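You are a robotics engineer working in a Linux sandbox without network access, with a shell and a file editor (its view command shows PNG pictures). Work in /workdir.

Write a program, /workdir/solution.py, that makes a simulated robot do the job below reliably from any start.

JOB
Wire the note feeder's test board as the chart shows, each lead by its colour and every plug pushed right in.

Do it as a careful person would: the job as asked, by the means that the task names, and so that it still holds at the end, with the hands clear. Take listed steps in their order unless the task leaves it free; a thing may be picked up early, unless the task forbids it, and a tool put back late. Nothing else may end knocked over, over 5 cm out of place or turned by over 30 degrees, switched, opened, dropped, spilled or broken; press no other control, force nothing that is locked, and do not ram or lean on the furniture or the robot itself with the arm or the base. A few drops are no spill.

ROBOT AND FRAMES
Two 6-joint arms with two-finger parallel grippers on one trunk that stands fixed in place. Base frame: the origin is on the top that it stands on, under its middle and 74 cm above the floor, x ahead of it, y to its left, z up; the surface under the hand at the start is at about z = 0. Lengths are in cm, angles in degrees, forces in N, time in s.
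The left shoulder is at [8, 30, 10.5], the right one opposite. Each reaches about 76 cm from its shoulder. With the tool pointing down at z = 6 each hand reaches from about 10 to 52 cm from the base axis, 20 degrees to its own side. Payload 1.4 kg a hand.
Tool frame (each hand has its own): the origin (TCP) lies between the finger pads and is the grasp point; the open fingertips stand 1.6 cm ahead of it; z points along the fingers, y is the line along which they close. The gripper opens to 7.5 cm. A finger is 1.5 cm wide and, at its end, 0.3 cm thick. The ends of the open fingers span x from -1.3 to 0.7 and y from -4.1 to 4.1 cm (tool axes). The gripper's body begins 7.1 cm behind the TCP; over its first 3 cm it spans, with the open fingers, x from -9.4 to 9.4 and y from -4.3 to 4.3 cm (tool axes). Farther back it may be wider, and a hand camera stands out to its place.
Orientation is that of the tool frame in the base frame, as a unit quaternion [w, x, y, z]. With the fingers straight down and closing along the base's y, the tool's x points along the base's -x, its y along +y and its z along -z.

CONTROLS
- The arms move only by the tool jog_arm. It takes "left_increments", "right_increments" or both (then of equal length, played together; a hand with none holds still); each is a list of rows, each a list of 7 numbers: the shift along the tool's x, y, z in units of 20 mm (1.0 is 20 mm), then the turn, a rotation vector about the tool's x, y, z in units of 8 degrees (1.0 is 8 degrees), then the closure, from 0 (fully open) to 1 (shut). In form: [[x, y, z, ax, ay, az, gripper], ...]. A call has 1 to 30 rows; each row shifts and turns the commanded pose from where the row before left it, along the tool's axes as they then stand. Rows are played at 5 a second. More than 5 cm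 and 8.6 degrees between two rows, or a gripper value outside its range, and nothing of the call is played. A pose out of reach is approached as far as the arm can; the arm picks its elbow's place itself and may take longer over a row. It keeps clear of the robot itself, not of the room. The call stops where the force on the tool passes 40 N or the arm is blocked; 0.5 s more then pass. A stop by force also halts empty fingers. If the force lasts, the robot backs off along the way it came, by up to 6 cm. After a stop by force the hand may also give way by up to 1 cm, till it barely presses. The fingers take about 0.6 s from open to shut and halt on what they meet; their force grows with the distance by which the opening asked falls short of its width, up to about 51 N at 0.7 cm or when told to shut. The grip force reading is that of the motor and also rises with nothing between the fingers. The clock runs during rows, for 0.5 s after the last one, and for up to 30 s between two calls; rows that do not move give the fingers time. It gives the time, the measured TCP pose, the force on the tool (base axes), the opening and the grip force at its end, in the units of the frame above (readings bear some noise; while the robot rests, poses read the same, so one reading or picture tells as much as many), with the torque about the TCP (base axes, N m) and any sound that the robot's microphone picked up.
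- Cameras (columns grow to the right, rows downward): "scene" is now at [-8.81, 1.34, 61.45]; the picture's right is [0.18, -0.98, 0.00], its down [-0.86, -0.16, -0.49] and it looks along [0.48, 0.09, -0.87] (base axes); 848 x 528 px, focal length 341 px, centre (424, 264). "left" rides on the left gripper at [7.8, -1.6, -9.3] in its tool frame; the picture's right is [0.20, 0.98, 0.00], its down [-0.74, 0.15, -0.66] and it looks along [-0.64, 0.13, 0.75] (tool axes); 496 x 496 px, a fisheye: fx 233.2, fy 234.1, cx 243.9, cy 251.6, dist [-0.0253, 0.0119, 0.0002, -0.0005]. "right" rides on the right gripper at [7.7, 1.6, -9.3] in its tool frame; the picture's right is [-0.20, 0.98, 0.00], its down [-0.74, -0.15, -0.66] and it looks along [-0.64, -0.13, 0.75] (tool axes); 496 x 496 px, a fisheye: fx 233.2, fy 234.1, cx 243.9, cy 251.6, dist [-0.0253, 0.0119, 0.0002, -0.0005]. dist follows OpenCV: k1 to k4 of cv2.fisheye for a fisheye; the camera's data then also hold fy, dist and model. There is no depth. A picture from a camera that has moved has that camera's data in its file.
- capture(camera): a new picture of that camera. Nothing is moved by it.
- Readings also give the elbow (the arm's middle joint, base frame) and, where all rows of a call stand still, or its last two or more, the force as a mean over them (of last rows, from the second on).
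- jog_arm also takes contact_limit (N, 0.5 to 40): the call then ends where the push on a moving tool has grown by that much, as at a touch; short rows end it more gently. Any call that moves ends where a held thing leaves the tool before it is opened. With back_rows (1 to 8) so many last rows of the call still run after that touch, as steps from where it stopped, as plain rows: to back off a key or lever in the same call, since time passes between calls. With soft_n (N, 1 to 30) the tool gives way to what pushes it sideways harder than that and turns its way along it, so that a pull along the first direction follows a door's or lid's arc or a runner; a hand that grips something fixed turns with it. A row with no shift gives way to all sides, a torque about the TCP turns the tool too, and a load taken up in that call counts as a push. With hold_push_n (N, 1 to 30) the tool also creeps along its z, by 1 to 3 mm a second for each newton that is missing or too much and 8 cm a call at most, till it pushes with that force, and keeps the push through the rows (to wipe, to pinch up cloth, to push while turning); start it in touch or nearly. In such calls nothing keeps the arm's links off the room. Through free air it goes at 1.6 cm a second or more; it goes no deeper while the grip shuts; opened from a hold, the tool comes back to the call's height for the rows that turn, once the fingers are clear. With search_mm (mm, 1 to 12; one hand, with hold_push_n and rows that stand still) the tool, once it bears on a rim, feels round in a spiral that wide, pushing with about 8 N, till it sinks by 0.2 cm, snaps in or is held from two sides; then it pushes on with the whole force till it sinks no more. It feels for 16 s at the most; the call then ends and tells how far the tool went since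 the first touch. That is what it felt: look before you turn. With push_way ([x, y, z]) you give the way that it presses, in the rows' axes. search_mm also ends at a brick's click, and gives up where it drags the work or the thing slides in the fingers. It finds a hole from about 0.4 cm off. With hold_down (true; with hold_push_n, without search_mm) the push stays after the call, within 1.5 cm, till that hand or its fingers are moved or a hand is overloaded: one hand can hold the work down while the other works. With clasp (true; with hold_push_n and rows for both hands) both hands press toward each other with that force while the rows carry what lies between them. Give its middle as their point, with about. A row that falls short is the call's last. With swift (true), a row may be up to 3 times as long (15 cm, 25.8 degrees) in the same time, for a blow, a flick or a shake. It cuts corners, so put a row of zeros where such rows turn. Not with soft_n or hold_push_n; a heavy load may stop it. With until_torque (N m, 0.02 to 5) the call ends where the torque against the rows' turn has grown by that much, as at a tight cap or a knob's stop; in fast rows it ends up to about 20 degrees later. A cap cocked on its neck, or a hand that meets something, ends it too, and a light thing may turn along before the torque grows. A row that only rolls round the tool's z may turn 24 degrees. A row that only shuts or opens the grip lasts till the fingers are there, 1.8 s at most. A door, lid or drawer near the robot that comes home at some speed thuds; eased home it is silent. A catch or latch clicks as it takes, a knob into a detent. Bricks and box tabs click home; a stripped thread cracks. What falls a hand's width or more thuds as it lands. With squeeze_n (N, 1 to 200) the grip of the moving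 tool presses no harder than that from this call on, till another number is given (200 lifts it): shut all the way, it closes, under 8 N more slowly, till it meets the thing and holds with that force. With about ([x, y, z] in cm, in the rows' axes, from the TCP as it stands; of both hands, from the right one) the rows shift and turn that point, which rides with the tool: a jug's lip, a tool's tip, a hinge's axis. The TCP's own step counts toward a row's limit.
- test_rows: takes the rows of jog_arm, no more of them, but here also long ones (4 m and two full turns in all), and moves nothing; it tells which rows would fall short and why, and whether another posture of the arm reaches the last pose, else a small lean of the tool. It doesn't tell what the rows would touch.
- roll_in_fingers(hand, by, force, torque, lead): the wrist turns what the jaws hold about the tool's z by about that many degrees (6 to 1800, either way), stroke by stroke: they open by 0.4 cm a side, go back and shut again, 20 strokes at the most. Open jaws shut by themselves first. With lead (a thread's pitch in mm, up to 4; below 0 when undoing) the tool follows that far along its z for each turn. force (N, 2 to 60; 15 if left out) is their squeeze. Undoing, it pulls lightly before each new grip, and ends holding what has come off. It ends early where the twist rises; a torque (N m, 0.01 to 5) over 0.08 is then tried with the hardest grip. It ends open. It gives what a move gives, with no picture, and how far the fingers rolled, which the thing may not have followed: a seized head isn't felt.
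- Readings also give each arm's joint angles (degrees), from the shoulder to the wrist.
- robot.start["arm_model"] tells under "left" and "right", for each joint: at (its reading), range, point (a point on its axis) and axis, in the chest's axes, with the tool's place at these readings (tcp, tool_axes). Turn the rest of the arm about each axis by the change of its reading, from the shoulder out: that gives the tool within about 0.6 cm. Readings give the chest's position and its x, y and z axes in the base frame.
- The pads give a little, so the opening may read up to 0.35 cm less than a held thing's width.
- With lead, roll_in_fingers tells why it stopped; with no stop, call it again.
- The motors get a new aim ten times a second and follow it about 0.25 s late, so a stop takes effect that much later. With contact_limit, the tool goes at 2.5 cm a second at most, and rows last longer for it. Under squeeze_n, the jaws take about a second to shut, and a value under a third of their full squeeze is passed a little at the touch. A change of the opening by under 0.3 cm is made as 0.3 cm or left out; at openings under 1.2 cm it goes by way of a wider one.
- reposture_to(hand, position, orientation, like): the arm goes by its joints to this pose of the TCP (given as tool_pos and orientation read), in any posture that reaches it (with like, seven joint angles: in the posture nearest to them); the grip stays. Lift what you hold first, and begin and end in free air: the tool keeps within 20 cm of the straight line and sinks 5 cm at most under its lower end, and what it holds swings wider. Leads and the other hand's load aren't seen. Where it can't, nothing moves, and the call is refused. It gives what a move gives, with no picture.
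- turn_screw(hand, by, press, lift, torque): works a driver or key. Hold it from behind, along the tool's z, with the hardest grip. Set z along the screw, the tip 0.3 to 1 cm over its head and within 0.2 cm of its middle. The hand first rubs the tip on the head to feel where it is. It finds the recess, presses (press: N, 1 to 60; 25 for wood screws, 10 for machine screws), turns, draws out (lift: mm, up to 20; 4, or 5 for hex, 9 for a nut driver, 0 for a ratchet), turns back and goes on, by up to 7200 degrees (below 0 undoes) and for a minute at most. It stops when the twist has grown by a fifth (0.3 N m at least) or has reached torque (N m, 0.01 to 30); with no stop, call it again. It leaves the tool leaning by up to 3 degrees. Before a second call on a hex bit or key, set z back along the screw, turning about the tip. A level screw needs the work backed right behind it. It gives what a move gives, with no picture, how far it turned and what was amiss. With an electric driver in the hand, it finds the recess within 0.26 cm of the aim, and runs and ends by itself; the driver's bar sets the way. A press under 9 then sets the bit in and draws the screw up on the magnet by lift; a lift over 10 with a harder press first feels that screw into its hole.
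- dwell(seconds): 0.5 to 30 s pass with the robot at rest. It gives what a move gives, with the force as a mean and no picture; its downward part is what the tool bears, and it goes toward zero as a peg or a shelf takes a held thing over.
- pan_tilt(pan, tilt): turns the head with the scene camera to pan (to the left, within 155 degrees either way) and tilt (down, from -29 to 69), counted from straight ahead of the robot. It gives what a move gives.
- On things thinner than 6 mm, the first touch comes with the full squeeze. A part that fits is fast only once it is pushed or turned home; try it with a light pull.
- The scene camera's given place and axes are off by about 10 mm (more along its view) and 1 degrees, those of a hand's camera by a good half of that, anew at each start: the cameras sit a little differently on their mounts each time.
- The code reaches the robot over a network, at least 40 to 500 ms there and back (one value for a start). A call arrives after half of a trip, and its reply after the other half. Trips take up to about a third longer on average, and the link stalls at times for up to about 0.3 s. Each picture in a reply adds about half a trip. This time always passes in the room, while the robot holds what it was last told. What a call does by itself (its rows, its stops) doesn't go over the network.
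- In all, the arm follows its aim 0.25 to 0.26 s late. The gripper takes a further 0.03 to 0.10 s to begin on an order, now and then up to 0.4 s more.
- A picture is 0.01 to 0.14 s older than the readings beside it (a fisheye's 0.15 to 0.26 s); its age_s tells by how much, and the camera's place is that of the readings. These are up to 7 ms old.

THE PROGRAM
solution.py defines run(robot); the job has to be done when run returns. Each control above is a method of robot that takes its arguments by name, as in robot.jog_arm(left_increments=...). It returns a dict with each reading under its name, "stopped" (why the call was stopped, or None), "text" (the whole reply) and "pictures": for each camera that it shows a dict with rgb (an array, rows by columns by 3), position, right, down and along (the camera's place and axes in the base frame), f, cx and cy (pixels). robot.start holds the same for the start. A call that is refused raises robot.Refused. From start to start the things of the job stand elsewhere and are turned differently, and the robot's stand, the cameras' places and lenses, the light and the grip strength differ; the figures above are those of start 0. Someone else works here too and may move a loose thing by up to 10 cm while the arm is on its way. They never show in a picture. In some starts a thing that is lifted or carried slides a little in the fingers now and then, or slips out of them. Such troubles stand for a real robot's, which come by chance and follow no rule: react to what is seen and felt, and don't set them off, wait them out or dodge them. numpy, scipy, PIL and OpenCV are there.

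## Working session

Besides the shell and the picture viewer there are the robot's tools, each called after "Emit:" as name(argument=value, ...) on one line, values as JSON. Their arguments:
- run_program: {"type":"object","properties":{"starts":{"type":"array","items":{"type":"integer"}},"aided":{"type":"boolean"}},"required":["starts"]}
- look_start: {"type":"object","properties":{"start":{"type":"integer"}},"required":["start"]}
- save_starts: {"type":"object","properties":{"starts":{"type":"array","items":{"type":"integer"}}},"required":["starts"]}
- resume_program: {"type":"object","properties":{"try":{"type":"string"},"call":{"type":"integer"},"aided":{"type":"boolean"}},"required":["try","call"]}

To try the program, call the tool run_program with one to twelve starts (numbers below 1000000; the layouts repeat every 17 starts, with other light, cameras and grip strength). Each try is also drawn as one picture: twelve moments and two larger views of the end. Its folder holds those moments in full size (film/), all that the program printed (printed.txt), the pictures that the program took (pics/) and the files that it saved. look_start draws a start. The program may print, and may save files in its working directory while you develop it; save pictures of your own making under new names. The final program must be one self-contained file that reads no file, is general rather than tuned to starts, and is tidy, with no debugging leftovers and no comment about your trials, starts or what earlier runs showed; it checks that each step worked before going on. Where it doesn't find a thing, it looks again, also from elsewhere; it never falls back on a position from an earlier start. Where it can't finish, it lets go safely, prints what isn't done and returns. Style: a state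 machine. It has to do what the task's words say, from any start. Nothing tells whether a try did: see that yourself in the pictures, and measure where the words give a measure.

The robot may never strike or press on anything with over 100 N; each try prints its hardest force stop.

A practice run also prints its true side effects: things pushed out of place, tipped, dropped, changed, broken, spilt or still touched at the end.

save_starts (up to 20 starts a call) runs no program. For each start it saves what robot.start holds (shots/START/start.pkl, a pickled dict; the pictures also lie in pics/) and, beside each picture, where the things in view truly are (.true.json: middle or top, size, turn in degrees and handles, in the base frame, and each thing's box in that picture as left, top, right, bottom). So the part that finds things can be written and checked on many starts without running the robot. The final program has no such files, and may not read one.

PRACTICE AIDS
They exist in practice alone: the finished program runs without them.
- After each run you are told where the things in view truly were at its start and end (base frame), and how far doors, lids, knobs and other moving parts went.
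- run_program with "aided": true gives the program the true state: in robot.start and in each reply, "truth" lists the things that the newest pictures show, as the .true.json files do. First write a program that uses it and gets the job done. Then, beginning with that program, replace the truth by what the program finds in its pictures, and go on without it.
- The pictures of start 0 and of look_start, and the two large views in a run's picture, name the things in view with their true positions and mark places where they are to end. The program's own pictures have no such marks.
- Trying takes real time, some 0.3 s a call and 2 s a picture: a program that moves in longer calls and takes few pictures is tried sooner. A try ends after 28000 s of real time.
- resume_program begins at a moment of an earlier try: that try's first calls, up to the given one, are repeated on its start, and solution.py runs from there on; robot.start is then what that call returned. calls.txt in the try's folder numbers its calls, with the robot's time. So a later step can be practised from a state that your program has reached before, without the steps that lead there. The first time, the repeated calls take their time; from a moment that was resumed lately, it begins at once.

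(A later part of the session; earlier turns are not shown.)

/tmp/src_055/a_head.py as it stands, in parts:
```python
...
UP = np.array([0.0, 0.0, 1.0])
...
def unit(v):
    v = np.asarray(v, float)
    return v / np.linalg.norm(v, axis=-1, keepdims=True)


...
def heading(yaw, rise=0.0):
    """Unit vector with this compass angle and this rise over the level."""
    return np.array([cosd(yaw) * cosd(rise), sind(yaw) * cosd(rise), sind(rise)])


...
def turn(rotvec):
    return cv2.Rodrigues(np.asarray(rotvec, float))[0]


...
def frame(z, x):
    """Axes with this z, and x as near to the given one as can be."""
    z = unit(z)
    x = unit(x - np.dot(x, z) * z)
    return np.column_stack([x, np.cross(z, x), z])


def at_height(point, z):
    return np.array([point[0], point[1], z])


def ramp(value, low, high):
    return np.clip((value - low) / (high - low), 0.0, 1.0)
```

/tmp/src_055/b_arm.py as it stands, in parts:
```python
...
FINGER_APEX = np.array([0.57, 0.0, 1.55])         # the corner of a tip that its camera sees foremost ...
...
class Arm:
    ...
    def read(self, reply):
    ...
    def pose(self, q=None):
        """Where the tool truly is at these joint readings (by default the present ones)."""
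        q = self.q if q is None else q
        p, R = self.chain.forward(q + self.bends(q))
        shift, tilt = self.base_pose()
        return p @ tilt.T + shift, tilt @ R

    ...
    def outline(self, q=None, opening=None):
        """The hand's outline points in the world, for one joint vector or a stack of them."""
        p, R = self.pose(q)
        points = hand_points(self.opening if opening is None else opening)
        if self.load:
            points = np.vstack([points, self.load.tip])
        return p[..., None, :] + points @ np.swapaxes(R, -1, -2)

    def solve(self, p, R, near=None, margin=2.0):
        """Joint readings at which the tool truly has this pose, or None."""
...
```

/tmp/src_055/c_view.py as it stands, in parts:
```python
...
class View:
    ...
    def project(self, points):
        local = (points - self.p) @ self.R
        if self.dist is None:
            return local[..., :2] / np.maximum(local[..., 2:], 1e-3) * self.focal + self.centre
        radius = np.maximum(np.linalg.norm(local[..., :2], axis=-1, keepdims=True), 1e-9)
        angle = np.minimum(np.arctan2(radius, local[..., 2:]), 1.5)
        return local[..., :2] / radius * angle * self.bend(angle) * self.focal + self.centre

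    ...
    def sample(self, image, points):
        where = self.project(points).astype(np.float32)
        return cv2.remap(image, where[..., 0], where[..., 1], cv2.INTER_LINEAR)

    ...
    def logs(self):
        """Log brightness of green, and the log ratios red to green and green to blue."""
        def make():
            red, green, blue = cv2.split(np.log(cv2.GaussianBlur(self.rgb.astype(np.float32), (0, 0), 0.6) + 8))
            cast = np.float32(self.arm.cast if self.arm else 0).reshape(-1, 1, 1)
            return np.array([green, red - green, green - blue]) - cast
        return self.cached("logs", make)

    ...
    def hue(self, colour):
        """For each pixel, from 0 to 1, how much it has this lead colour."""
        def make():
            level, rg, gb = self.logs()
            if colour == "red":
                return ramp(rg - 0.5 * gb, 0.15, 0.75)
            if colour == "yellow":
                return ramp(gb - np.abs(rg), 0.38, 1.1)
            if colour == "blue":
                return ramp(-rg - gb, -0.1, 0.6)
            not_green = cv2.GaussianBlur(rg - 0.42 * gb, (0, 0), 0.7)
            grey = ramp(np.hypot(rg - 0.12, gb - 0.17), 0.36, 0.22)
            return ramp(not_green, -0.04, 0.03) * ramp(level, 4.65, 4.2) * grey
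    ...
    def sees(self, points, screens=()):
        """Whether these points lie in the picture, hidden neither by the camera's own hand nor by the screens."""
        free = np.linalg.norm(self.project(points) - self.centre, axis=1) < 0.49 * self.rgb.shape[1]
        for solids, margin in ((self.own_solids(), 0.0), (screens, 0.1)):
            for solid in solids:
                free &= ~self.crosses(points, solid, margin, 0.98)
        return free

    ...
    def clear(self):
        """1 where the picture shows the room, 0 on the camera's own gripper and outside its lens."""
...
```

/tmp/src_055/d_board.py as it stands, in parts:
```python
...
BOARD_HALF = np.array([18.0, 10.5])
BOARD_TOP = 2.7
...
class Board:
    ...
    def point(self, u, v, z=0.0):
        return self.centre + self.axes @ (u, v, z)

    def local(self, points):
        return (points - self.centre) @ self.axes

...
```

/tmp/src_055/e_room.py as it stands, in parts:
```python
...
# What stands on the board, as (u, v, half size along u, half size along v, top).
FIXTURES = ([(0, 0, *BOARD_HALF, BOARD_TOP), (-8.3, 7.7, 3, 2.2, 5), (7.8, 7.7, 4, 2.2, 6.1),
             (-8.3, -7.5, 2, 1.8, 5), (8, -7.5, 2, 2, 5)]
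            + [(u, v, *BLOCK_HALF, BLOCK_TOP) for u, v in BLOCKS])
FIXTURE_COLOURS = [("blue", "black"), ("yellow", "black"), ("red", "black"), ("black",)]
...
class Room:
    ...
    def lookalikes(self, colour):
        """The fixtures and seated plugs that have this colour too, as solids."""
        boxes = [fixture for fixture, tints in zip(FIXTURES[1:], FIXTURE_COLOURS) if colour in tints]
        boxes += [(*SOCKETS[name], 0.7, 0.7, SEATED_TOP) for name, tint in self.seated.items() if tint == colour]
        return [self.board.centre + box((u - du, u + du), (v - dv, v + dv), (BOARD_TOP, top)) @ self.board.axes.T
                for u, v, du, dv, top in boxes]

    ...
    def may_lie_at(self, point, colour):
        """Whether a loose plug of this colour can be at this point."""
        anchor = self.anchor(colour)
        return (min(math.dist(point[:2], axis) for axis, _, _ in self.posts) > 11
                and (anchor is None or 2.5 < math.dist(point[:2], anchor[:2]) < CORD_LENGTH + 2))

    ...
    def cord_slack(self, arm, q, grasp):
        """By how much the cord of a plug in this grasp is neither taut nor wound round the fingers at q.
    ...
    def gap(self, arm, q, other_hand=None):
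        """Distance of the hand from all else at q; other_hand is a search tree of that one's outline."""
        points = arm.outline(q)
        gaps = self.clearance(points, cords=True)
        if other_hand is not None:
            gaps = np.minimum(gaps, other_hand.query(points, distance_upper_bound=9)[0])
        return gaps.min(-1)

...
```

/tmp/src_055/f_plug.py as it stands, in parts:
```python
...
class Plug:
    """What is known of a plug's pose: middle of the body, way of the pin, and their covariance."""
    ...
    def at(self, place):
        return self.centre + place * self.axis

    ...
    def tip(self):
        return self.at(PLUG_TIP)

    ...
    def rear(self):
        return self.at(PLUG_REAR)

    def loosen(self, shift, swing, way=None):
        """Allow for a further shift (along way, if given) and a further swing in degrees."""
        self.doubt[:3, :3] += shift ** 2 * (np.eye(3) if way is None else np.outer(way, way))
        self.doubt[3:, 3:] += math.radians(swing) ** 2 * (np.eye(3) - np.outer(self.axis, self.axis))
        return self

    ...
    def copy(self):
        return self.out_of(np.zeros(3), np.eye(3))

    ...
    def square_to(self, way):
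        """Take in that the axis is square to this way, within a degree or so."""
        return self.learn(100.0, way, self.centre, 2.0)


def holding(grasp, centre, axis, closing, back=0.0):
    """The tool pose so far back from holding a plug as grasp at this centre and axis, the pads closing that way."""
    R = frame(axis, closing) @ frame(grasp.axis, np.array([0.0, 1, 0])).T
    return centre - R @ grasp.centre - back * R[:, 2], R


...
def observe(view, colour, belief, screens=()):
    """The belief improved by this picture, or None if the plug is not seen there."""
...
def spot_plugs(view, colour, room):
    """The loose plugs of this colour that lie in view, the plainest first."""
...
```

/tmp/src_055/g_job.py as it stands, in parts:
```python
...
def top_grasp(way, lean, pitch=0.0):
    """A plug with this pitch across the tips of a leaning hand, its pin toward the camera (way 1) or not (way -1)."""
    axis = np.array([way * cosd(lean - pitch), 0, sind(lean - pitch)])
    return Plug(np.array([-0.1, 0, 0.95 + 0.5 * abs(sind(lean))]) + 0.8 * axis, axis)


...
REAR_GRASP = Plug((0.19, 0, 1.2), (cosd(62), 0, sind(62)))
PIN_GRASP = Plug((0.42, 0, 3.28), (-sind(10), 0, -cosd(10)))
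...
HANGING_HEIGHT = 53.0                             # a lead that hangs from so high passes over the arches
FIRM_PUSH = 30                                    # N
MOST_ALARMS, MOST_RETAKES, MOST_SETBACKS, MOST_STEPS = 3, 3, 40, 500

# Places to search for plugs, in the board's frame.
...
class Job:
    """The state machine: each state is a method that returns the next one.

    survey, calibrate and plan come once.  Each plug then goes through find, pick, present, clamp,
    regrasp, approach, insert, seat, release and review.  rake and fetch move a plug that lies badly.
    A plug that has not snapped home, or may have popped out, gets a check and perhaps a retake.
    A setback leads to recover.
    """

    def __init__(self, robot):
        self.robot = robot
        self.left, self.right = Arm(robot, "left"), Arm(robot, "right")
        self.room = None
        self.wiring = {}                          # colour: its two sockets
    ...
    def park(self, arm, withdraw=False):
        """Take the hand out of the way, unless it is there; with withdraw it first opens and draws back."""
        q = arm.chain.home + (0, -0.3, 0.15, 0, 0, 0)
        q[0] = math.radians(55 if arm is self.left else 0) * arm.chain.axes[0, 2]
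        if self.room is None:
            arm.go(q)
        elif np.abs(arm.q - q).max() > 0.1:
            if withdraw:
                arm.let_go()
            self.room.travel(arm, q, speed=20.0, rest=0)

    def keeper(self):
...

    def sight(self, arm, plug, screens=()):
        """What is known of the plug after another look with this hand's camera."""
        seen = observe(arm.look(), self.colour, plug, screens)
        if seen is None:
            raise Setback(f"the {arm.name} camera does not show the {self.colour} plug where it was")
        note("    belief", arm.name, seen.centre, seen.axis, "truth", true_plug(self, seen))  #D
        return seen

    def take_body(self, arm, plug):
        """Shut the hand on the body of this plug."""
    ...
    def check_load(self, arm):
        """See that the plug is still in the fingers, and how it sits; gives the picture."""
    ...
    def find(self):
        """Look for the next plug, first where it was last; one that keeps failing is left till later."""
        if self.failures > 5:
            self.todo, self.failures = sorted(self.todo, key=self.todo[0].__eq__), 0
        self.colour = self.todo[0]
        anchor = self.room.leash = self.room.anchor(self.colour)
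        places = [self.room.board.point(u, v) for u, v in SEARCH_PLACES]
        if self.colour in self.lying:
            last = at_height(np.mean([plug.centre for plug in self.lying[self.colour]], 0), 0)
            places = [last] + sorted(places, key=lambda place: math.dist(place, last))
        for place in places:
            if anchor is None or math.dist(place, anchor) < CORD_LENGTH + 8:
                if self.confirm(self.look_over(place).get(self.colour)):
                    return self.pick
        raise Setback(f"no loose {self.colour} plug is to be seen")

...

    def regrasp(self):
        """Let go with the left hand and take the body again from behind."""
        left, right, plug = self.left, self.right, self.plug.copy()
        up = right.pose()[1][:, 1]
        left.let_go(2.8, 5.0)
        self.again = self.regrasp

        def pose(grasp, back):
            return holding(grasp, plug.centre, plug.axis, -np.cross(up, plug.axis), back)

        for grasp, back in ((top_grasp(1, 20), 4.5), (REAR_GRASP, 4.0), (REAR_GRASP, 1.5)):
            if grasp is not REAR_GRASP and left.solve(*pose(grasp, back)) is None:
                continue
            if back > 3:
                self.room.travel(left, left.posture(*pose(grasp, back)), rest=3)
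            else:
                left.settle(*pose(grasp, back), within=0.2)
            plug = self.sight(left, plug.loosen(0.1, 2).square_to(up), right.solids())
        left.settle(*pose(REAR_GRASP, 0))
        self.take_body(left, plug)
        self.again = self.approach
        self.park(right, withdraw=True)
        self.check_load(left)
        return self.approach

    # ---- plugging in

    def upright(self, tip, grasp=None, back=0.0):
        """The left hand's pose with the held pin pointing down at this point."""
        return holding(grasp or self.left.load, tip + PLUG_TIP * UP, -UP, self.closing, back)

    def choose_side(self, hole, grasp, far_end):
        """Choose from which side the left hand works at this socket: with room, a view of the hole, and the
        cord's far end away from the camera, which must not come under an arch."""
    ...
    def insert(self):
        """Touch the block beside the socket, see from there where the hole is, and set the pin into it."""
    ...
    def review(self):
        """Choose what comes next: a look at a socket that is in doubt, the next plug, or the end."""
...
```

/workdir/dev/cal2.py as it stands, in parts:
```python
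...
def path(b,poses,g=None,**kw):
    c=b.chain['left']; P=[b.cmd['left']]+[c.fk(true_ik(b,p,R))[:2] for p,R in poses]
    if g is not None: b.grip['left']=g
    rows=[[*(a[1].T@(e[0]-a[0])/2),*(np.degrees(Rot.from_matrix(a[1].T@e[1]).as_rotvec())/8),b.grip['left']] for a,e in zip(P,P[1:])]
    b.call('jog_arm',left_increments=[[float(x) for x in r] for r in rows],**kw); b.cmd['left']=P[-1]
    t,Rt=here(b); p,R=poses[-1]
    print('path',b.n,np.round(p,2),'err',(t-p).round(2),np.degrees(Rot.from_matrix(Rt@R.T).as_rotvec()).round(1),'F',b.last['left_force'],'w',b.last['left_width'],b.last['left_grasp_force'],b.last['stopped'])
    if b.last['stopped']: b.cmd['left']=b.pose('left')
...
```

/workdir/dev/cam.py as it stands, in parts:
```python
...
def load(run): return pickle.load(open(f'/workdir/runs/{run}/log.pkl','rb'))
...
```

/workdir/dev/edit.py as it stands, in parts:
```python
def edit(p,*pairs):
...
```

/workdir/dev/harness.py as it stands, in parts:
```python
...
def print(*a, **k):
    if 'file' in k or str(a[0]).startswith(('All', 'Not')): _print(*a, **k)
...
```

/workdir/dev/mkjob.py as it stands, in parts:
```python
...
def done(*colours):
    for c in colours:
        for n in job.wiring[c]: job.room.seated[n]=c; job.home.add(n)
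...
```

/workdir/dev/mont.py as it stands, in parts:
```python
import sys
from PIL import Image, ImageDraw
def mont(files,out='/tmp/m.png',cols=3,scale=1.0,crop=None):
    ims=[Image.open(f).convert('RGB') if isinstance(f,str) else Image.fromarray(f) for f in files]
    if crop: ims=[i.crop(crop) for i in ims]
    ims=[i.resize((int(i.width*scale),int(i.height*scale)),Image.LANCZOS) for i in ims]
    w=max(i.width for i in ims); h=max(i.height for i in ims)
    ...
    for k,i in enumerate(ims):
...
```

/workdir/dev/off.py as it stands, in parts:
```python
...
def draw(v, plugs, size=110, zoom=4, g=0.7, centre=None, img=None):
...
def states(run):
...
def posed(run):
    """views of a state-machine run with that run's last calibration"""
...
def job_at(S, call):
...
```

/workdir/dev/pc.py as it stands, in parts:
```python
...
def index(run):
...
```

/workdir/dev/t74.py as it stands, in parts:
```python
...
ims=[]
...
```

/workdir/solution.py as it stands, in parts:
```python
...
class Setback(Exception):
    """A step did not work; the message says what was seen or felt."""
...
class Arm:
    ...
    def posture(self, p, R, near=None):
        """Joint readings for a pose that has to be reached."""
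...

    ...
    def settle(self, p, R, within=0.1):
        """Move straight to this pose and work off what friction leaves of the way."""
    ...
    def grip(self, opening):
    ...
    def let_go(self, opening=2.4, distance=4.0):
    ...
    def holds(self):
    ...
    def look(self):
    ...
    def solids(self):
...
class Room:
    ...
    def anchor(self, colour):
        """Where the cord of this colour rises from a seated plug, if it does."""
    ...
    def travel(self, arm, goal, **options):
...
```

```bash
cd /workdir; cat > dev/t78.py <<'EOF'
import sys,pickle,cv2,numpy as np
sys.path.insert(0,'/workdir/dev'); from mont import mont
D=sum((pickle.load(open(f'/tmp/spot_{t}.pkl','rb')) for t in sys.argv[1:]),[]); ims=[]
for k,c,run,call,q,im in D:
    if im is not None: cv2.putText(im,f'{k[0]} {run[-3:]} {call} {c[:3]} {q:.2f}',(3,14),0,0.45,(255,0,255)); ims.append(im)
for c in ('red','yellow','black','blue'): print(c,np.percentile([d[4] for d in D if d[:2]==('hit',c)],[1,5,20,50]).round(2))
mont(ims[:48],cols=8,scale=1,out='/tmp/m.png')
EOF
python3 dev/t78.py base_a base_b
```

```text
red [1.53 1.8  1.91 1.98]
yellow [1.24 1.33 1.55 1.69]
black [1.24 1.39 1.55 1.67]
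blue [1.41 1.54 1.72 1.81]
```

View /tmp/m.png

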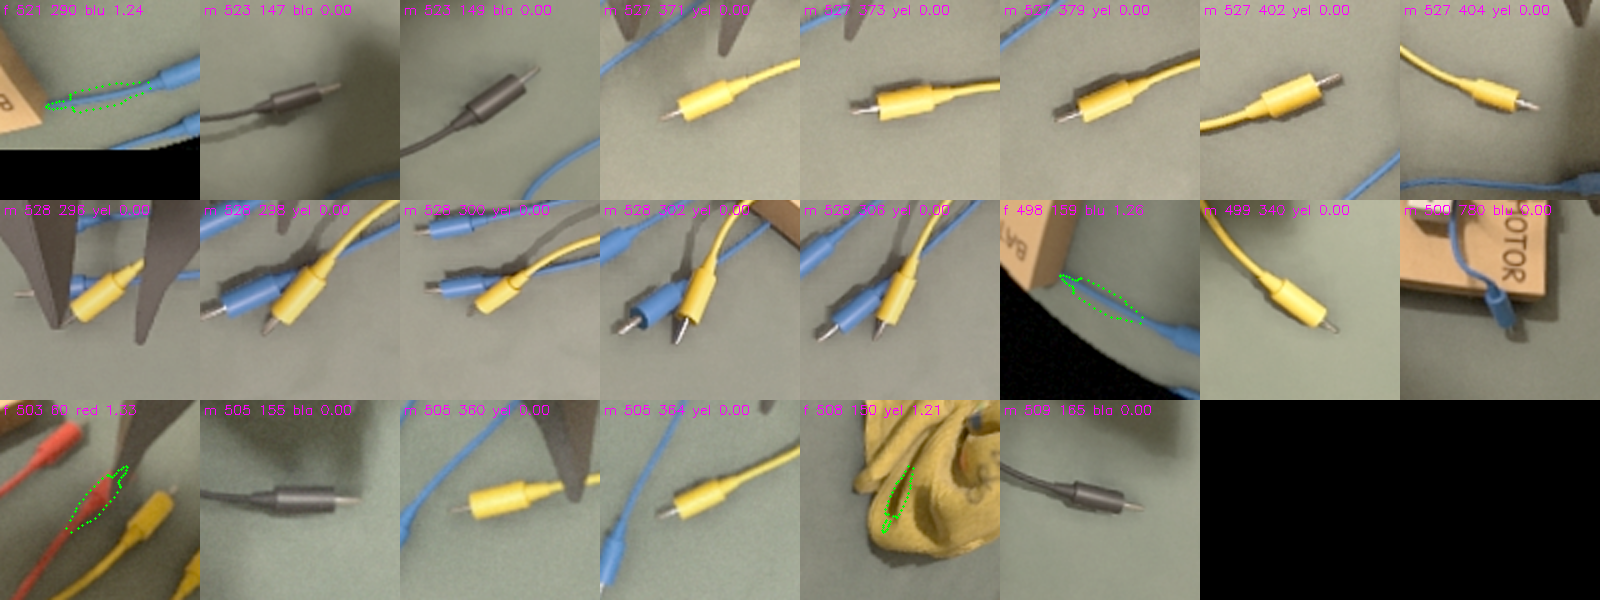

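```bash
cd /workdir; cat > dev/t79.py <<'EOF'
exec(open('/workdir/dev/off.py').read())
import re
out={'plug':[], 'board':[], 'table':[]}
for run in sys.argv[2:]:
    A,V,log,B,TB=posed(run); S=states(run); F=pickle.load(open(f'/workdir/runs/{run}/fits.pkl','rb'))
    byc={}
    for f in F:
        if f[1]=='yellow': byc[f[0]]=f
    for v in V:
        if v.cam=='scene' or v.call not in byc or v.call<=min(S): continue
        _,job=job_at(S,v.call-1); v.arm.cast=getattr(job,v.cam).cast; v.cache.clear(); f=byc[v.call]; v.p,v.R=f[2],f[3]
        L=np.moveaxis(v.logs(),0,-1).astype(np.float32); raw=v.rgb.astype(np.float32)
        P=Plug(f[7],f[8]); a=unit(np.cross(P.axis,P.centre-v.p))
        pts=np.array([P.at(s)+t*a for s in (-.8,-.3,.3,.8) for t in (-.35,0,.35)]); ok=v.sees(pts,f[9])
        x=np.c_[v.sample(L,pts[None])[0],v.sample(raw,pts[None])[0]][ok]
        if len(x) and np.median(x[:,2])>0.45: out['plug'].append(x)
        Bd=job.room.board
        pts=np.array([Bd.point(u,w,BOARD_TOP) for u in (-2,0,2) for w in (-8,-4,0,4,8)]); ok=v.sees(pts)
        if ok.any(): out['board'].append(np.c_[v.sample(L,pts[None])[0],v.sample(raw,pts[None])[0]][ok])
        v.cache.clear()
pickle.dump({k:np.vstack(x) for k,x in out.items() if x},open(sys.argv[1],'wb'))
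EOF
export OMP_NUM_THREADS=1; python3 dev/t79.py /tmp/ya.pkl $(ls runs | grep -E '^053_') & python3 dev/t79.py /tmp/yb.pkl $(ls runs | grep -E '^044_'); wait
python3 - <<'EOF'
import pickle,numpy as np
np.set_printoptions(precision=2,suppress=True,linewidth=160)
D=[pickle.load(open(f'/tmp/y{x}.pkl','rb')) for x in 'ab']
for k in ('plug','board'):
    X=np.vstack([d[k] for d in D]); print(k,len(X))
    for lo,hi in ((0,70),(70,100),(100,130),(130,160),(160,190),(190,210),(210,230),(230,245),(245,256)):
        x=X[(X[:,4]>=lo)&(X[:,4]<hi)]
        if len(x)>10: print(' G',lo,hi,len(x),'val',np.percentile(x[:,2]-abs(x[:,1]),[5,25,50,75,95]),'rg',np.percentile(x[:,1],[5,50,95]),'gb',np.percentile(x[:,2],[5,50,95]))
EOF
```

```text
plug 9446
 G 0 70 3084 val [0.28 0.78 1.   1.17 1.36] rg [0.12 0.33 0.39] gb [0.41 1.34 1.71]
 G 70 100 2577 val [0.68 0.97 1.14 1.28 1.46] rg [0.27 0.33 0.37] gb [0.96 1.47 1.79]
 G 100 130 1060 val [0.58 0.95 1.16 1.37 1.59] rg [0.25 0.3  0.36] gb [0.83 1.48 1.88]
 G 130 160 1102 val [0.61 1.16 1.41 1.53 1.64] rg [0.25 0.29 0.31] gb [0.86 1.7  1.93]
 G 160 190 950 val [0.78 1.08 1.34 1.49 1.59] rg [0.2  0.27 0.3 ] gb [1.   1.62 1.88]
 G 190 210 398 val [0.72 0.9  1.11 1.32 1.53] rg [0.11 0.21 0.27] gb [0.86 1.32 1.8 ]
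 G 210 230 191 val [0.62 0.7  0.89 1.02 1.39] rg [0.06 0.15 0.2 ] gb [0.69 1.02 1.55]
 G 230 245 71 val [0.58 0.63 0.68 0.83 1.16] rg [0.02 0.06 0.12] gb [0.63 0.76 1.25]
 G 245 256 13 val [0.48 0.55 0.58 1.04 1.14] rg [-0.04  0.03  0.04] gb [0.52 0.61 1.18]
board 5178
 G 0 70 428 val [-0.01  0.09  0.24  0.26  1.09] rg [0.15 0.35 0.39] gb [0.19 0.6  1.41]
 G 70 100 541 val [0.13 0.21 0.24 0.26 1.04] rg [0.25 0.35 0.38] gb [0.38 0.6  1.38]
 G 100 130 377 val [0.05 0.12 0.15 0.17 0.52] rg [0.12 0.29 0.32] gb [0.18 0.45 0.81]
 G 130 160 1425 val [0.07 0.13 0.14 0.15 0.17] rg [0.19 0.29 0.31] gb [0.25 0.43 0.47]
 G 160 190 1647 val [0.07 0.14 0.15 0.17 0.19] rg [0.14 0.27 0.3 ] gb [0.21 0.43 0.45]
 G 190 210 510 val [0.07 0.16 0.18 0.2  0.23] rg [0.1  0.22 0.27] gb [0.16 0.42 0.44]
 G 210 230 177 val [0.05 0.07 0.22 0.25 0.3 ] rg [0.04 0.11 0.18] gb [0.11 0.34 0.43]
 G 230 245 47 val [0.03 0.06 0.08 0.25 0.3 ] rg [0.01 0.06 0.1 ] gb [0.08 0.15 0.36]
 G 245 256 26 val [0.05 0.08 0.11 0.15 0.33] rg [-0.02  0.01  0.05] gb [0.06 0.12 0.35]
```

```bash
cd /workdir; python3 - <<'EOF'
import sys; sys.path.insert(0,'/workdir/dev'); from edit import edit
edit('c_view.py',('''            if colour == "yellow":
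                return ramp(gb - np.abs(rg), 0.38, 1.1)
''','''            if colour == "yellow":                # it pales as red and green burn out
                full = 1.1 - 0.5 * ramp(np.float32(self.rgb[..., 1]), 180, 245)
                return ramp(gb - np.abs(rg), 0.38, full) * ramp(rg, -0.35, -0.2)
'''))
edit('e_room.py',('''FIXTURES = ([(0, 0, *BOARD_HALF, BOARD_TOP), (-8.3, 7.7, 3, 2.2, 5), (7.8, 7.7, 4, 2.2, 6.1),
             (-8.3, -7.5, 2, 1.8, 5), (8, -7.5, 2, 2, 5)]
''','''FIXTURES = ([(0, 0, *BOARD_HALF, BOARD_TOP), (-8.5, 8, 2.8, 1.7, 5), (7.6, 8, 3.4, 1.4, 6.1),
             (-8.5, -7.9, 1.7, 1.3, 4.8), (8.5, -8, 1.4, 1.4, 4.8)]
'''),('''        boxes = [fixture for fixture, tints in zip(FIXTURES[1:], FIXTURE_COLOURS) if colour in tints]
''','''        boxes = [np.add(fixture, (0, 0, 0.4, 0.4, 0)) for fixture, tints in zip(FIXTURES[1:], FIXTURE_COLOURS)
                 if colour in tints]
'''))
EOF
python3 dev/t74.py | grep True; export OMP_NUM_THREADS=1; python3 dev/t77.py new_a $(ls runs | grep -E '^(053)_') > /tmp/a.txt 2>&1 & python3 dev/t77.py new_b $(ls runs | grep -E '^(044)_') > /tmp/b.txt 2>&1; wait; cat /tmp/a.txt /tmp/b.txt; python3 dev/t78.py new_a new_b
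```

```text
417 True 30 [([5.8, -8.1, 3.3], [0.83, 0.55, -0.01], np.float64(1.61), 19, 3)]
419 True 22 [([5.8, -7.8, 3.3], [0.82, 0.58, -0.02], np.float64(1.83), 18, 2)]
421 True 37 [([5.9, -8.1, 3.3], [0.82, 0.57, -0.03], np.float64(1.21), 17, 3)]
432 True 38 []
437 True 36 [([5.9, -7.9, 3.3], [0.83, 0.55, -0.02], np.float64(1.66), 19, 3)]
443 True 35 [([5.9, -8.1, 3.3], [0.82, 0.58, -0.01], np.float64(1.63), 16, 3)]
445 True 25 [([5.7, -7.9, 3.4], [0.83, 0.55, -0.05], np.float64(1.8), 20, 3)]
447 True 28 [([5.7, -7.9, 3.3], [0.84, 0.54, 0.0], np.float64(1.57), 21, 3)]
449 True 33 [([5.3, -8.2, 3.2], [0.75, 0.65, 0.09], np.float64(1.36), 14, 3)]
452 True 23 []
459 True 27 [([5.7, -7.8, 3.3], [0.82, 0.57, -0.0], np.float64(1.71), 18, 2)]
461 True 27 [([5.7, -7.8, 3.4], [0.82, 0.57, -0.05], np.float64(1.65), 19, 3)]
463 True 29 [([5.7, -8.1, 3.3], [0.81, 0.59, 0.04], np.float64(1.64), 16, 4)]
465 True 32 [([5.2, -8.2, 3.3], [0.83, 0.55, 0.05], np.float64(1.46), 20, 3)]
472 True 39 []
485 True 33 []
489 True 23 []
[(('black', 'hit'), 74), (('black', 'miss'), 2), (('blue', 'false'), 1), (('blue', 'hit'), 246), (('red', 'hit'), 136), (('yellow', 'hit'), 107), (('yellow', 'miss'), 1)]
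[(('black', 'hit'), 71), (('black', 'miss'), 2), (('blue', 'false'), 1), (('blue', 'hit'), 220), (('blue', 'miss'), 1), (('red', 'false'), 1), (('red', 'hit'), 128), (('yellow', 'false'), 1), (('yellow', 'hit'), 102)]
red [1.53 1.8  1.91 1.98]
yellow [1.29 1.4  1.55 1.68]
black [1.24 1.39 1.55 1.67]
blue [1.41 1.54 1.72 1.81]
```

View /tmp/m.png

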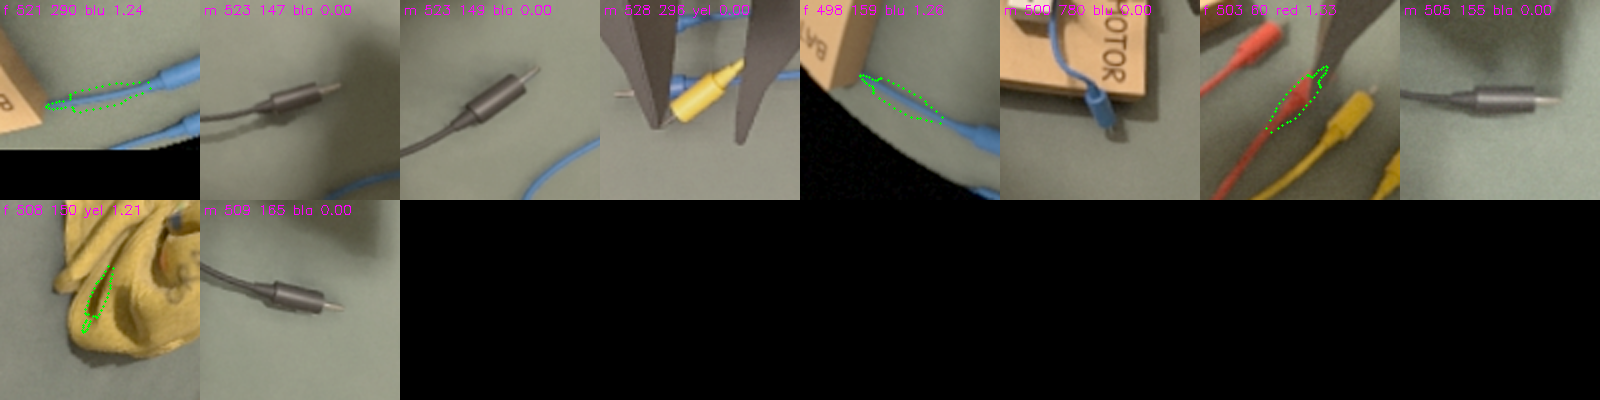

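```bash
cd /workdir; cat > dev/t80.py <<'EOF'
exec(open('/workdir/dev/off.py').read())
def keep_cand(v,c,p,s): print('   cand',np.round(p.centre,1),round(p.quality,2))
ims=[]
for run,calls in (('053_start523',(147,149)),('044_start505',(155,)),('044_start509',(165,))):
    A,V,log,B,TB=posed(run); S=states(run)
    for v in V:
        if v.call in calls:
            _,job=job_at(S,v.call-1); room=job.room; v.arm.cast=getattr(job,v.cam).cast; v.cache.clear()
            t=[room.board.point(*TB.local(np.array(t['centre']))) for t in v.truth if t['name']=='black plug' and t['centre'][2]<5.3][0]
            print(run,v.call,v.arm.cast,t); spot_plugs(v,'black',room)
            x,y=v.project(t).round().astype(int); print(v.logs()[:,y-8:y+9,x].round(2))
            L=v.logs(); ng=cv2.GaussianBlur(L[1] - 0.42 * L[2], (0, 0), 0.7)
            ims+= [draw(v,[],centre=t,size=80,zoom=3)]+[draw(v,[],centre=t,size=80,zoom=3,img=i) for i in (v.hue('black'),ramp(ng,-.04,.03),ramp(L[0],4.65,4.2),ramp(np.hypot(L[1] - 0.12, L[2] - 0.17), 0.36, 0.22))]
mont(ims,cols=5,out='/tmp/m.png')
EOF
python3 dev/t80.py
```

```text
053_start523 147 [-0.04  0.01  0.02] [27.9  58.76  0.9 ]
   cand [27.8 58.   0.6] 1.08
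   cand [33.9 45.6  6.6] 0.65
[[ 4.09  3.99  3.9   3.75  3.61  3.6   3.67  3.79  4.01  4.32  4.53  4.52  4.29  4.1   4.25  4.53  4.66]
 [ 0.01  0.02  0.04  0.07  0.12  0.13  0.13  0.13  0.12  0.1   0.09  0.09  0.1   0.1   0.06  0.01 -0.  ]
 [ 0.21  0.21  0.19  0.2   0.19  0.2   0.16  0.14  0.12  0.09  0.08  0.08  0.1   0.14  0.15  0.15  0.14]]
053_start523 149 [-0.04  0.01  0.02] [27.9  58.76  0.9 ]
   cand [27.9 58.6  0.6] 1.15
[[4.76 4.53 4.19 3.97 3.97 4.07 4.26 4.49 4.68 4.76 4.68 4.49 4.28 4.14 4.03 3.97 4.07]
 [0.   0.02 0.05 0.09 0.1  0.12 0.11 0.1  0.09 0.08 0.08 0.09 0.1  0.09 0.1  0.1  0.06]
 [0.14 0.14 0.17 0.16 0.13 0.12 0.1  0.08 0.07 0.07 0.08 0.09 0.09 0.1  0.13 0.14 0.16]]
044_start505 155 [ 0.21 -0.04 -0.02] [27.43 51.47  1.  ]
   cand [24.  37.7  3.2] 0.87
   cand [27.6 51.6  0.6] 1.16
   cand [25.9 40.3  3.4] 0.75
   cand [39.6 42.5  0.6] 0.68
   cand [25.8 35.8  3.3] 0.59
[[ 4.22  3.95  3.82  3.85  3.91  4.06  4.34  4.61  4.73  4.65  4.41  4.15  3.97  3.9   4.01  4.19  4.29]
 [ 0.05  0.09  0.11  0.13  0.14  0.11  0.08  0.06  0.07  0.08  0.09  0.11  0.1   0.07  0.04  0.02 -0.  ]
 [ 0.17  0.18  0.16  0.13  0.09  0.09  0.09  0.09  0.08  0.07  0.08  0.07  0.08  0.11  0.13  0.14  0.17]]
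044_start509 165 [-0.01 -0.02  0.01] [26.79 60.48  1.  ]
   cand [26.9 60.3  0.6] 1.14
   cand [24.1 44.9  3.3] 0.79
   cand [22.2 51.9  1.8] 0.44
[[ 4.7   4.52  4.32  4.03  3.92  4.02  4.15  4.39  4.68  4.76  4.56  4.29  4.1   4.03  4.31  4.62  4.67]
 [-0.    0.01  0.04  0.08  0.11  0.11  0.1   0.1   0.09  0.08  0.09  0.1   0.09  0.06  0.01 -0.   -0.01]
 [ 0.16  0.16  0.15  0.17  0.15  0.13  0.12  0.09  0.07  0.07  0.08  0.08  0.1   0.14  0.14  0.13  0.14]]
```

View /tmp/m.png

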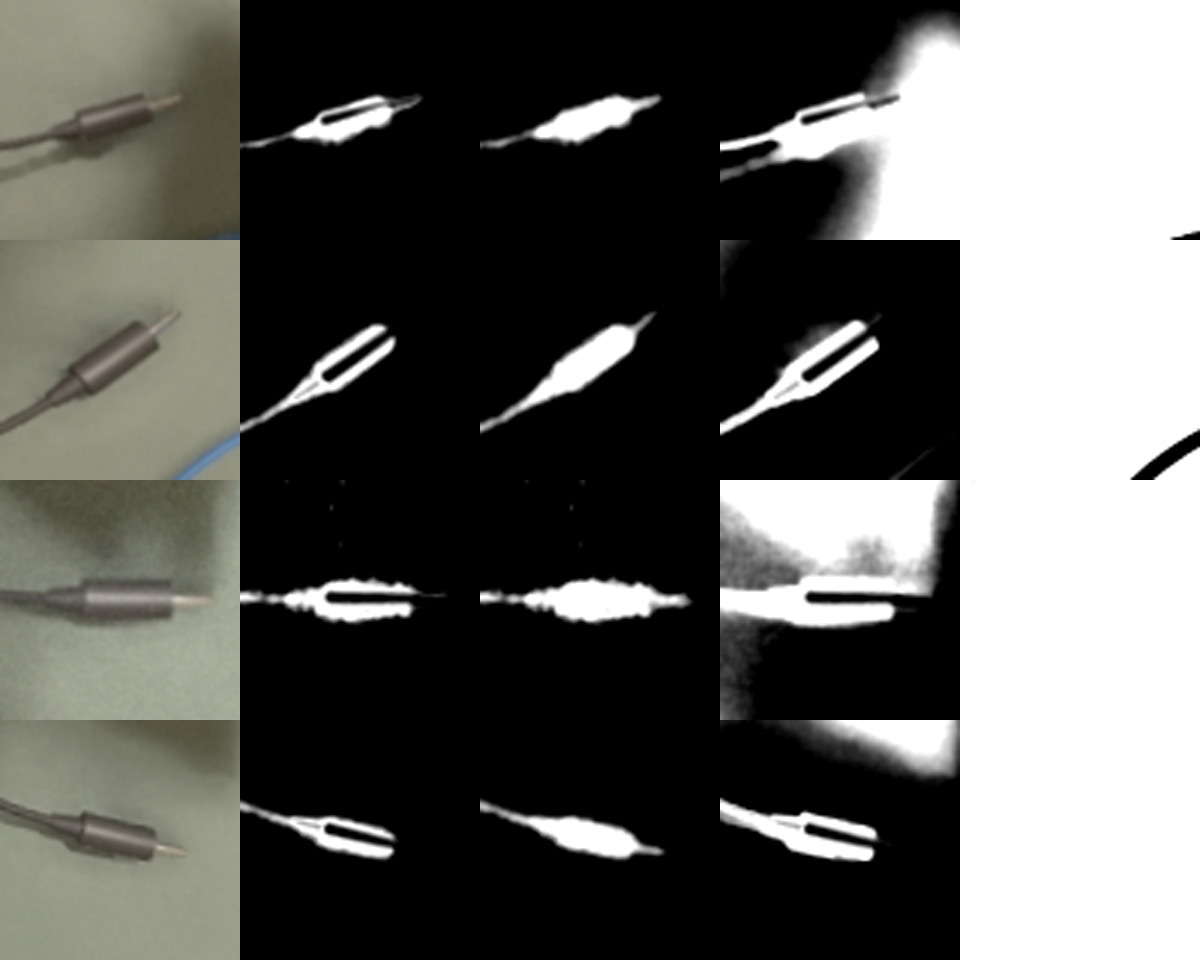

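```bash
cd /workdir; cat > dev/t81.py <<'EOF'
exec(open('/workdir/dev/off.py').read())
from collections import Counter
C=Counter(); N=0; F=Counter()
for run in sorted(os.listdir('/workdir/runs')):
    if not run.startswith(('053','044')): continue
    S=states(run)
    for k in S:
        name,_=pickle.loads(S[k])
        if name!='regrasp': continue
        _,job=job_at(S,k); left,right,room=job.left,job.right,job.room; room.arms=(left,right); plug=job.plug; p,R=right.pose(); up=R[:,1]; N+=1
        for ang in (-45,-30,-15,15,30,45):
            ok=[]
            for share in (0,0.5,1):
                pin=plug.at(2.1); axis=turn(up*math.radians(ang*(1-share)))@plug.axis; centre=pin-2.1*axis
                T=turn(-up*math.radians(ang*share)); qr=right.solve(pin+T@(p-pin),T@R,right.q,margin=1)
                ql=[left.solve(*holding(REAR_GRASP,centre,axis,-np.cross(up,axis),b),margin=1) for b in (0,4)]
                good=qr is not None and all(q is not None for q in ql)
                if good:
                    d=cKDTree(right.outline(qr)).query(left.outline(ql[0],2.8))[0].min()
                    good=d>0.5 and room.gap(right,qr)>1 and room.gap(left,ql[0])>1
                ok.append(good); C[ang,share]+=good
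            C[ang,'any']+=any(ok)
        # lay-down spots for the right hand
        load=right.load; height = max(FINGER_APEX[2], load.tip[2], load.rear[2]) + 0.7
        turns = [frame(-UP, heading(yaw)) for yaw in range(0, 360, 30)]
        def fine(spot):
            for R in turns:
                low, high = (right.solve(at_height(spot, z), R, margin=5) for z in (spot[2]+height, spot[2]+height + 7))
                if low is not None and high is not None and room.gap(right, high) > 1.5 and room.cord_slack(right, high, load) > -1: return True
            return False
        key=(job.colour,room.leash is not None); F[key,'n']+=1
        F[key,'old']+=any(fine(room.board.point(u,v)) for u in (26,32,-26,-32) for v in range(-10,15,4))
        F[key,'front']+=any(fine(room.board.point(u,-16)) for u in (-16,-8,0,8,16) if room.may_lie_at(room.board.point(u,-16),job.colour))
        F[key,'mid']+=any(fine(room.board.point(0,v,BOARD_TOP)) for v in (-7,0,7))
print(N); 
for ang in (-45,-30,-15,15,30,45): print(ang,[C[ang,s] for s in (0,0.5,1,'any')])
for k in sorted(F): print(k,F[k])
EOF
time python3 dev/t81.py
```

```text
195
-45 [np.int64(1), np.int64(124), np.int64(120), 127]
-30 [np.int64(102), np.int64(167), np.int64(133), 173]
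-15 [np.int64(176), np.int64(194), np.int64(180), 195]
15 [np.int64(52), np.int64(162), np.int64(95), 165]
30 [0, np.int64(49), np.int64(24), 60]
45 [0, 0, np.int64(0), 0]
(('black', False), 'front') 0
(('black', False), 'mid') 0
(('black', False), 'n') 24
(('black', False), 'old') 22
(('black', True), 'front') 0
(('black', True), 'mid') 0
(('black', True), 'n') 25
(('black', True), 'old') 0
(('blue', False), 'front') 0
(('blue', False), 'mid') 0
(('blue', False), 'n') 26
(('blue', False), 'old') 24
(('blue', True), 'front') 0
(('blue', True), 'mid') 0
(('blue', True), 'n') 24
(('blue', True), 'old') 22
(('red', False), 'front') 0
(('red', False), 'mid') 0
(('red', False), 'n') 24
(('red', False), 'old') 22
(('red', True), 'front') 0
(('red', True), 'mid') 0
(('red', True), 'n') 24
(('red', True), 'old') 0
(('yellow', False), 'front') 0
(('yellow', False), 'mid') 0
(('yellow', False), 'n') 24
(('yellow', False), 'old') 22
(('yellow', True), 'front') 0
(('yellow', True), 'mid') 0
(('yellow', True), 'n') 24
(('yellow', True), 'old') 0
real	4m33.066s
user	4m32.495s
sys	0m0.096s
```

```bash
cd /workdir; cat > dev/t82.py <<'EOF'
exec(open('/workdir/dev/off.py').read())
out=[]
for run in sys.argv[2:]:
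    A,V,log,B,TB=posed(run); S=states(run); F=pickle.load(open(f'/workdir/runs/{run}/fits.pkl','rb')); byc={v.call:v for v in V}; ks=sorted(S)
    for k,nk in zip(ks,ks[1:]):
        if pickle.loads(S[k])[0]!='regrasp': continue
        _,job=job_at(S,k); up=job.right.pose()[1][:,1]; fs=[f for f in F if k<f[0]<=nk and len(f[9])]
        true=Plug(fs[-1][7],fs[-1][8])
        for ang in (0,-10,10,-20,20,-30,30):
            plug=job.plug.copy(); pin=plug.at(2.1); plug.axis=turn(up*math.radians(ang))@plug.axis; plug.centre=pin-2.1*plug.axis; Q=[]
            for f in fs:
                v=byc[f[0]]; v.arm.cast=job.left.cast
                plug=observe(v,f[1],plug.loosen(0.1,2).square_to(up),f[9])
                Q.append(plug.quality if plug else 0)
                if not plug: break
            err=math.degrees(math.acos(min(1,plug.axis@true.axis))) if plug else 99
            out.append((run,k,f[1],ang,min(Q),Q[0],err,math.dist(plug.centre,true.centre) if plug else 9))
        for f in fs: byc[f[0]].cache.clear()
pickle.dump(out,open(sys.argv[1],'wb'))
EOF
export OMP_NUM_THREADS=1; python3 dev/t82.py /tmp/sa.pkl 053_start522 053_start523 053_start524 053_start527 & python3 dev/t82.py /tmp/sb.pkl 053_start528 044_start505 044_start504 036_start208; wait
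python3 - <<'EOF'
import pickle,numpy as np
np.set_printoptions(precision=2,suppress=True,linewidth=160)
D=sum((pickle.load(open(f'/tmp/s{x}.pkl','rb')) for x in 'ab'),[])
for a in (0,10,20,30):
    X=np.array([d[4:] for d in D if abs(d[3])==a]); print(a,len(X),'minq',np.percentile(X[:,0],[0,5,50,95,100]))
    for th in (0.01,0.15,0.2,0.25):
        x=X[X[:,0]>=th]
        if len(x): print('    pass',th,len(x),'angle err',np.percentile(x[:,2],[50,90,100]),'pos err',np.percentile(x[:,3],[50,90,100]))
EOF
```

```text
0 67 minq [0.21 0.33 0.51 0.68 0.77]
    pass 0.01 67 angle err [1.1  1.98 3.02] pos err [0.07 0.17 0.29]
    pass 0.15 67 angle err [1.1  1.98 3.02] pos err [0.07 0.17 0.29]
    pass 0.2 67 angle err [1.1  1.98 3.02] pos err [0.07 0.17 0.29]
    pass 0.25 66 angle err [1.04 1.97 3.02] pos err [0.07 0.16 0.29]
10 134 minq [0.   0.32 0.51 0.69 0.77]
    pass 0.01 132 angle err [1.1  1.98 3.05] pos err [0.07 0.16 0.3 ]
    pass 0.15 132 angle err [1.1  1.98 3.05] pos err [0.07 0.16 0.3 ]
    pass 0.2 132 angle err [1.1  1.98 3.05] pos err [0.07 0.16 0.3 ]
    pass 0.25 132 angle err [1.1  1.98 3.05] pos err [0.07 0.16 0.3 ]
20 134 minq [0.   0.06 0.49 0.67 0.77]
    pass 0.01 128 angle err [ 1.26  2.92 26.36] pos err [0.08 0.32 1.14]
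    pass 0.15 110 angle err [1.1  1.97 3.07] pos err [0.07 0.16 0.39]
    pass 0.2 110 angle err [1.1  1.97 3.07] pos err [0.07 0.16 0.39]
    pass 0.25 108 angle err [1.1  1.96 3.07] pos err [0.07 0.16 0.39]
30 134 minq [0.   0.   0.06 0.09 0.5 ]
    pass 0.01 86 angle err [24.33 26.8  37.57] pos err [0.37 0.48 1.18]
    pass 0.15 1 angle err [1.51 1.51 1.51] pos err [0.02 0.02 0.02]
    pass 0.2 1 angle err [1.51 1.51 1.51] pos err [0.02 0.02 0.02]
    pass 0.25 1 angle err [1.51 1.51 1.51] pos err [0.02 0.02 0.02]
```

```bash
cd /workdir; python3 - <<'EOF'
import sys; sys.path.insert(0,'/workdir/dev'); from edit import edit
s=open('src/g_job.py').read()
old=s[s.index('    def regrasp(self):'):s.index('    # ---- plugging in')]
new='''    def behind(self, plug, back, grasp=REAR_GRASP):
        """The left hand's pose so far back from this grasp of the plug whose pin the right hand holds."""
        return holding(grasp, plug.centre, plug.axis, np.cross(plug.axis, self.right.pose()[1][:, 1]), back)

    def sight_clamped(self, plug, shift, swing):
        """Another look at the clamped plug; a poor match means that it is not as believed."""
        belief = plug.copy().loosen(shift, swing).square_to(self.right.pose()[1][:, 1])
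        return self.sight(self.left, belief, self.right.solids(), least=0.15)

    def regrasp(self):
        """Let go with the left hand and bring it round behind the plug, looking at that on the way."""
        left, plug = self.left, self.plug
        left.let_go(2.8, 5.0)
        self.again = self.straighten
        for back, grasp in ((4.5, top_grasp(1, 20)), (4.0, REAR_GRASP)):
            if grasp is REAR_GRASP or left.solve(*self.behind(plug, back, grasp)) is not None:
                self.room.travel(left, left.posture(*self.behind(plug, back, grasp)), rest=3)
                plug = self.sight_clamped(plug, 0.1, 2)
        left.settle(*self.behind(plug, 1.5), within=0.2)
        return self.take_over(self.sight_clamped(plug, 0.1, 2))

    def straighten(self):
        """Narrow the wide open left hand round a plug that may have swung about its pin, to bring it back in line."""
        left = self.left
        left.opening = 6.5
        self.room.travel(left, left.posture(*self.behind(self.plug, 4.0)))
        left.settle(*self.behind(self.plug, 0.0))
        for opening in (4.0, 2.6, 1.5):
            left.grip(opening)
        return self.take_over(self.sight_clamped(self.plug, 0.2, 4))

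    def take_over(self, plug):
        """Shut the left hand on the clamped plug from behind, and take the right hand away."""
        self.left.settle(*self.behind(plug, 0.0))
        self.take_body(self.left, plug)
        self.again = self.approach
        self.park(self.right, withdraw=True)
        self.check_load(self.left)
        return self.approach

'''
edit('g_job.py',(old,new),
('''    def sight(self, arm, plug, screens=()):
        """What is known of the plug after another look with this hand's camera."""
        seen = observe(arm.look(), self.colour, plug, screens)
        if seen is None:
''','''    def sight(self, arm, plug, screens=(), least=-math.inf):
        """What is known of the plug after another look with this hand's camera, which must show it so plainly."""
        seen = observe(arm.look(), self.colour, plug, screens)
        if seen is None or seen.quality < least:
'''),
('''        arm.let_go()
        raise Setback("there is no free spot to lay the plug down")
''','''        if self.failures > PATIENCE:
            arm.let_go()
        raise Setback("there is no free spot to lay the plug down")
'''),
('''        if self.failures > 5:
''','''        if self.failures > PATIENCE:
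'''),
('''FIRM_PUSH = 30                                    # N
''','''FIRM_PUSH = 30                                    # N
PATIENCE = 5                                      # after more setbacks than this a plug is left till later
'''),
('''    regrasp, approach, insert, seat, release and review.  rake and fetch move a plug that lies badly.
''','''    regrasp, approach, insert, seat, release and review.  rake and fetch move a plug that lies badly,
    and straighten turns one back that has swung in the right hand.
'''))
EOF
sed -n '/^class Job/,/"""$/p' src/g_job.py | head -12
cat > /tmp/setup678.py <<'EOF'
E,b,C=pickle.load(open('/tmp/cal2_061_start678.pkl','rb'))
job.left.cast,job.right.cast=C['left'],C['right']
done('black'); job.room.seated['SWITCH OUT']='yellow'; job.home.add('SWITCH OUT'); job.room.leash=job.room.anchor('yellow')
job.colour='yellow'; job.todo=['yellow','red','red','blue','blue']; job.right.opening=0.0; job.left.opening=2.8; job.right.load=PIN_GRASP.copy()
EOF
python3 - <<'EOF'
import pickle
E,b,C=pickle.load(open('/tmp/cal2_061_start678.pkl','rb')); pickle.dump((E,b),open('/tmp/cal_061_start678.pkl','wb'))
EOF
python3 dev/mkjob.py 061_start678 "$(cat /tmp/setup678.py)" "left.aim_known = right.aim_known = False
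g = REAR_GRASP.copy(); g.centre = g.centre + (0, 0, 4.0)
self.plug = g.out_of(*left.pose()).loosen(0.2, 4)
self.again = self.straighten
self.sight_clamped(self.plug, 0.1, 2)
return None" > /tmp/res.txt; bash dev/build.sh MORE=1; cat /tmp/res.txt >> solution.py; tail -12 solution.py | cut -c1-150
```

```text
class Job:
    """The state machine: each state is a method that returns the next one.

    survey, calibrate and plan come once.  Each plug then goes through find, pick, present, clamp,
    regrasp, approach, insert, seat, release and review.  rake and fetch move a plug that lies badly,
    and straighten turns one back that has swung in the right hand.
    A plug that has not snapped home, or may have popped out, gets a check and perhaps a retake.
    A setback leads to recover.
    """
RESUME = {0: 'eJztWHtcVFUeB2YYQBFJwxBfrKFCKGpmPnI8F4iXrIAIsS4k3Bku3IFhLs7cEYGUSUEQrwst11DWahVMFlvENYssuZOEpkArmmmooeZzrYQExOUD7rkvlGFAav/Y/tjzxz33nt95
def dev_start(self):
    left, right, room = self.left, self.right, self.room
    for a in (left, right):
        a.read(self.robot.start); a.q = a.aim = a.reading
    left.aim_known = right.aim_known = False
    g = REAR_GRASP.copy(); g.centre = g.centre + (0, 0, 4.0)
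    self.plug = g.out_of(*left.pose()).loosen(0.2, 4)
    self.again = self.straighten
    self.sight_clamped(self.plug, 0.1, 2)
    return None
Job.dev_start = dev_start
```

Emit:
resume_program(try="061_start678", call=333, aided=false)

```text
start 678: the program ran to its end; ended at 760 s after 132 calls; force stops 0; side effects: none; picture: runs/062_start678/film.png
truly, at the start (base frame, cm): red lead middle [24.1, 9.3, 0.3]; red plug middle [33.8, 10.3, 0.6], turned 73.0 degrees; red plug middle [33.4, 6.3, 0.6], turned -85.0 degrees; yellow lead middle [24.4, -2.6, 0.3]; yellow plug middle [33.3, 1.2, 0.6], turned 83.0 degrees; yellow plug middle [34.1, -2.8, 0.6], turned -174.0 degrees; blue lead middle [42.7, 57.7, 0.3]; blue plug middle [36.3, 65.0, 0.6], turned -162.0 degrees; blue plug middle [39.7, 67.0, 0.6], turned 41.0 degrees; black lead middle [35.0, -3.1, 0.3]; black plug middle [41.9, 3.7, 0.6], turned 107.0 degrees; black plug middle [44.0, 0.3, 0.6], turned -44.0 degrees; test board middle [32.9, 32.3, 3.0], turned -82.0 degrees; wiring chart middle [59.8, 26.1, 13.3], turned -90.0 degrees
truly, at the end (base frame, cm): red lead middle [31.1, 51.2, 3.9]; red plug middle [32.8, 64.8, 0.6], turned -9.0 degrees; red plug middle [34.3, 43.6, 5.8], turned 21.0 degrees; yellow lead middle [22.8, 37.3, 5.4]; yellow plug middle [28.9, 38.8, 5.8], turned -127.0 degrees; yellow plug middle [26.2, 27.5, 3.3], turned -105.0 degrees; blue lead middle [42.7, 57.7, 0.3]; blue plug middle [36.3, 65.0, 0.6], turned -162.0 degrees; blue plug middle [39.7, 67.0, 0.6], turned 41.0 degrees; black lead middle [34.4, 33.0, 14.1]; black plug middle [36.9, 25.8, 5.8], turned 76.0 degrees; black plug middle [34.9, 39.7, 5.8], turned 90.0 degrees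; test board middle [32.9, 32.3, 3.0], turned -82.0 degrees; wiring chart middle [59.8, 26.1, 13.3], turned -90.0 degrees
```

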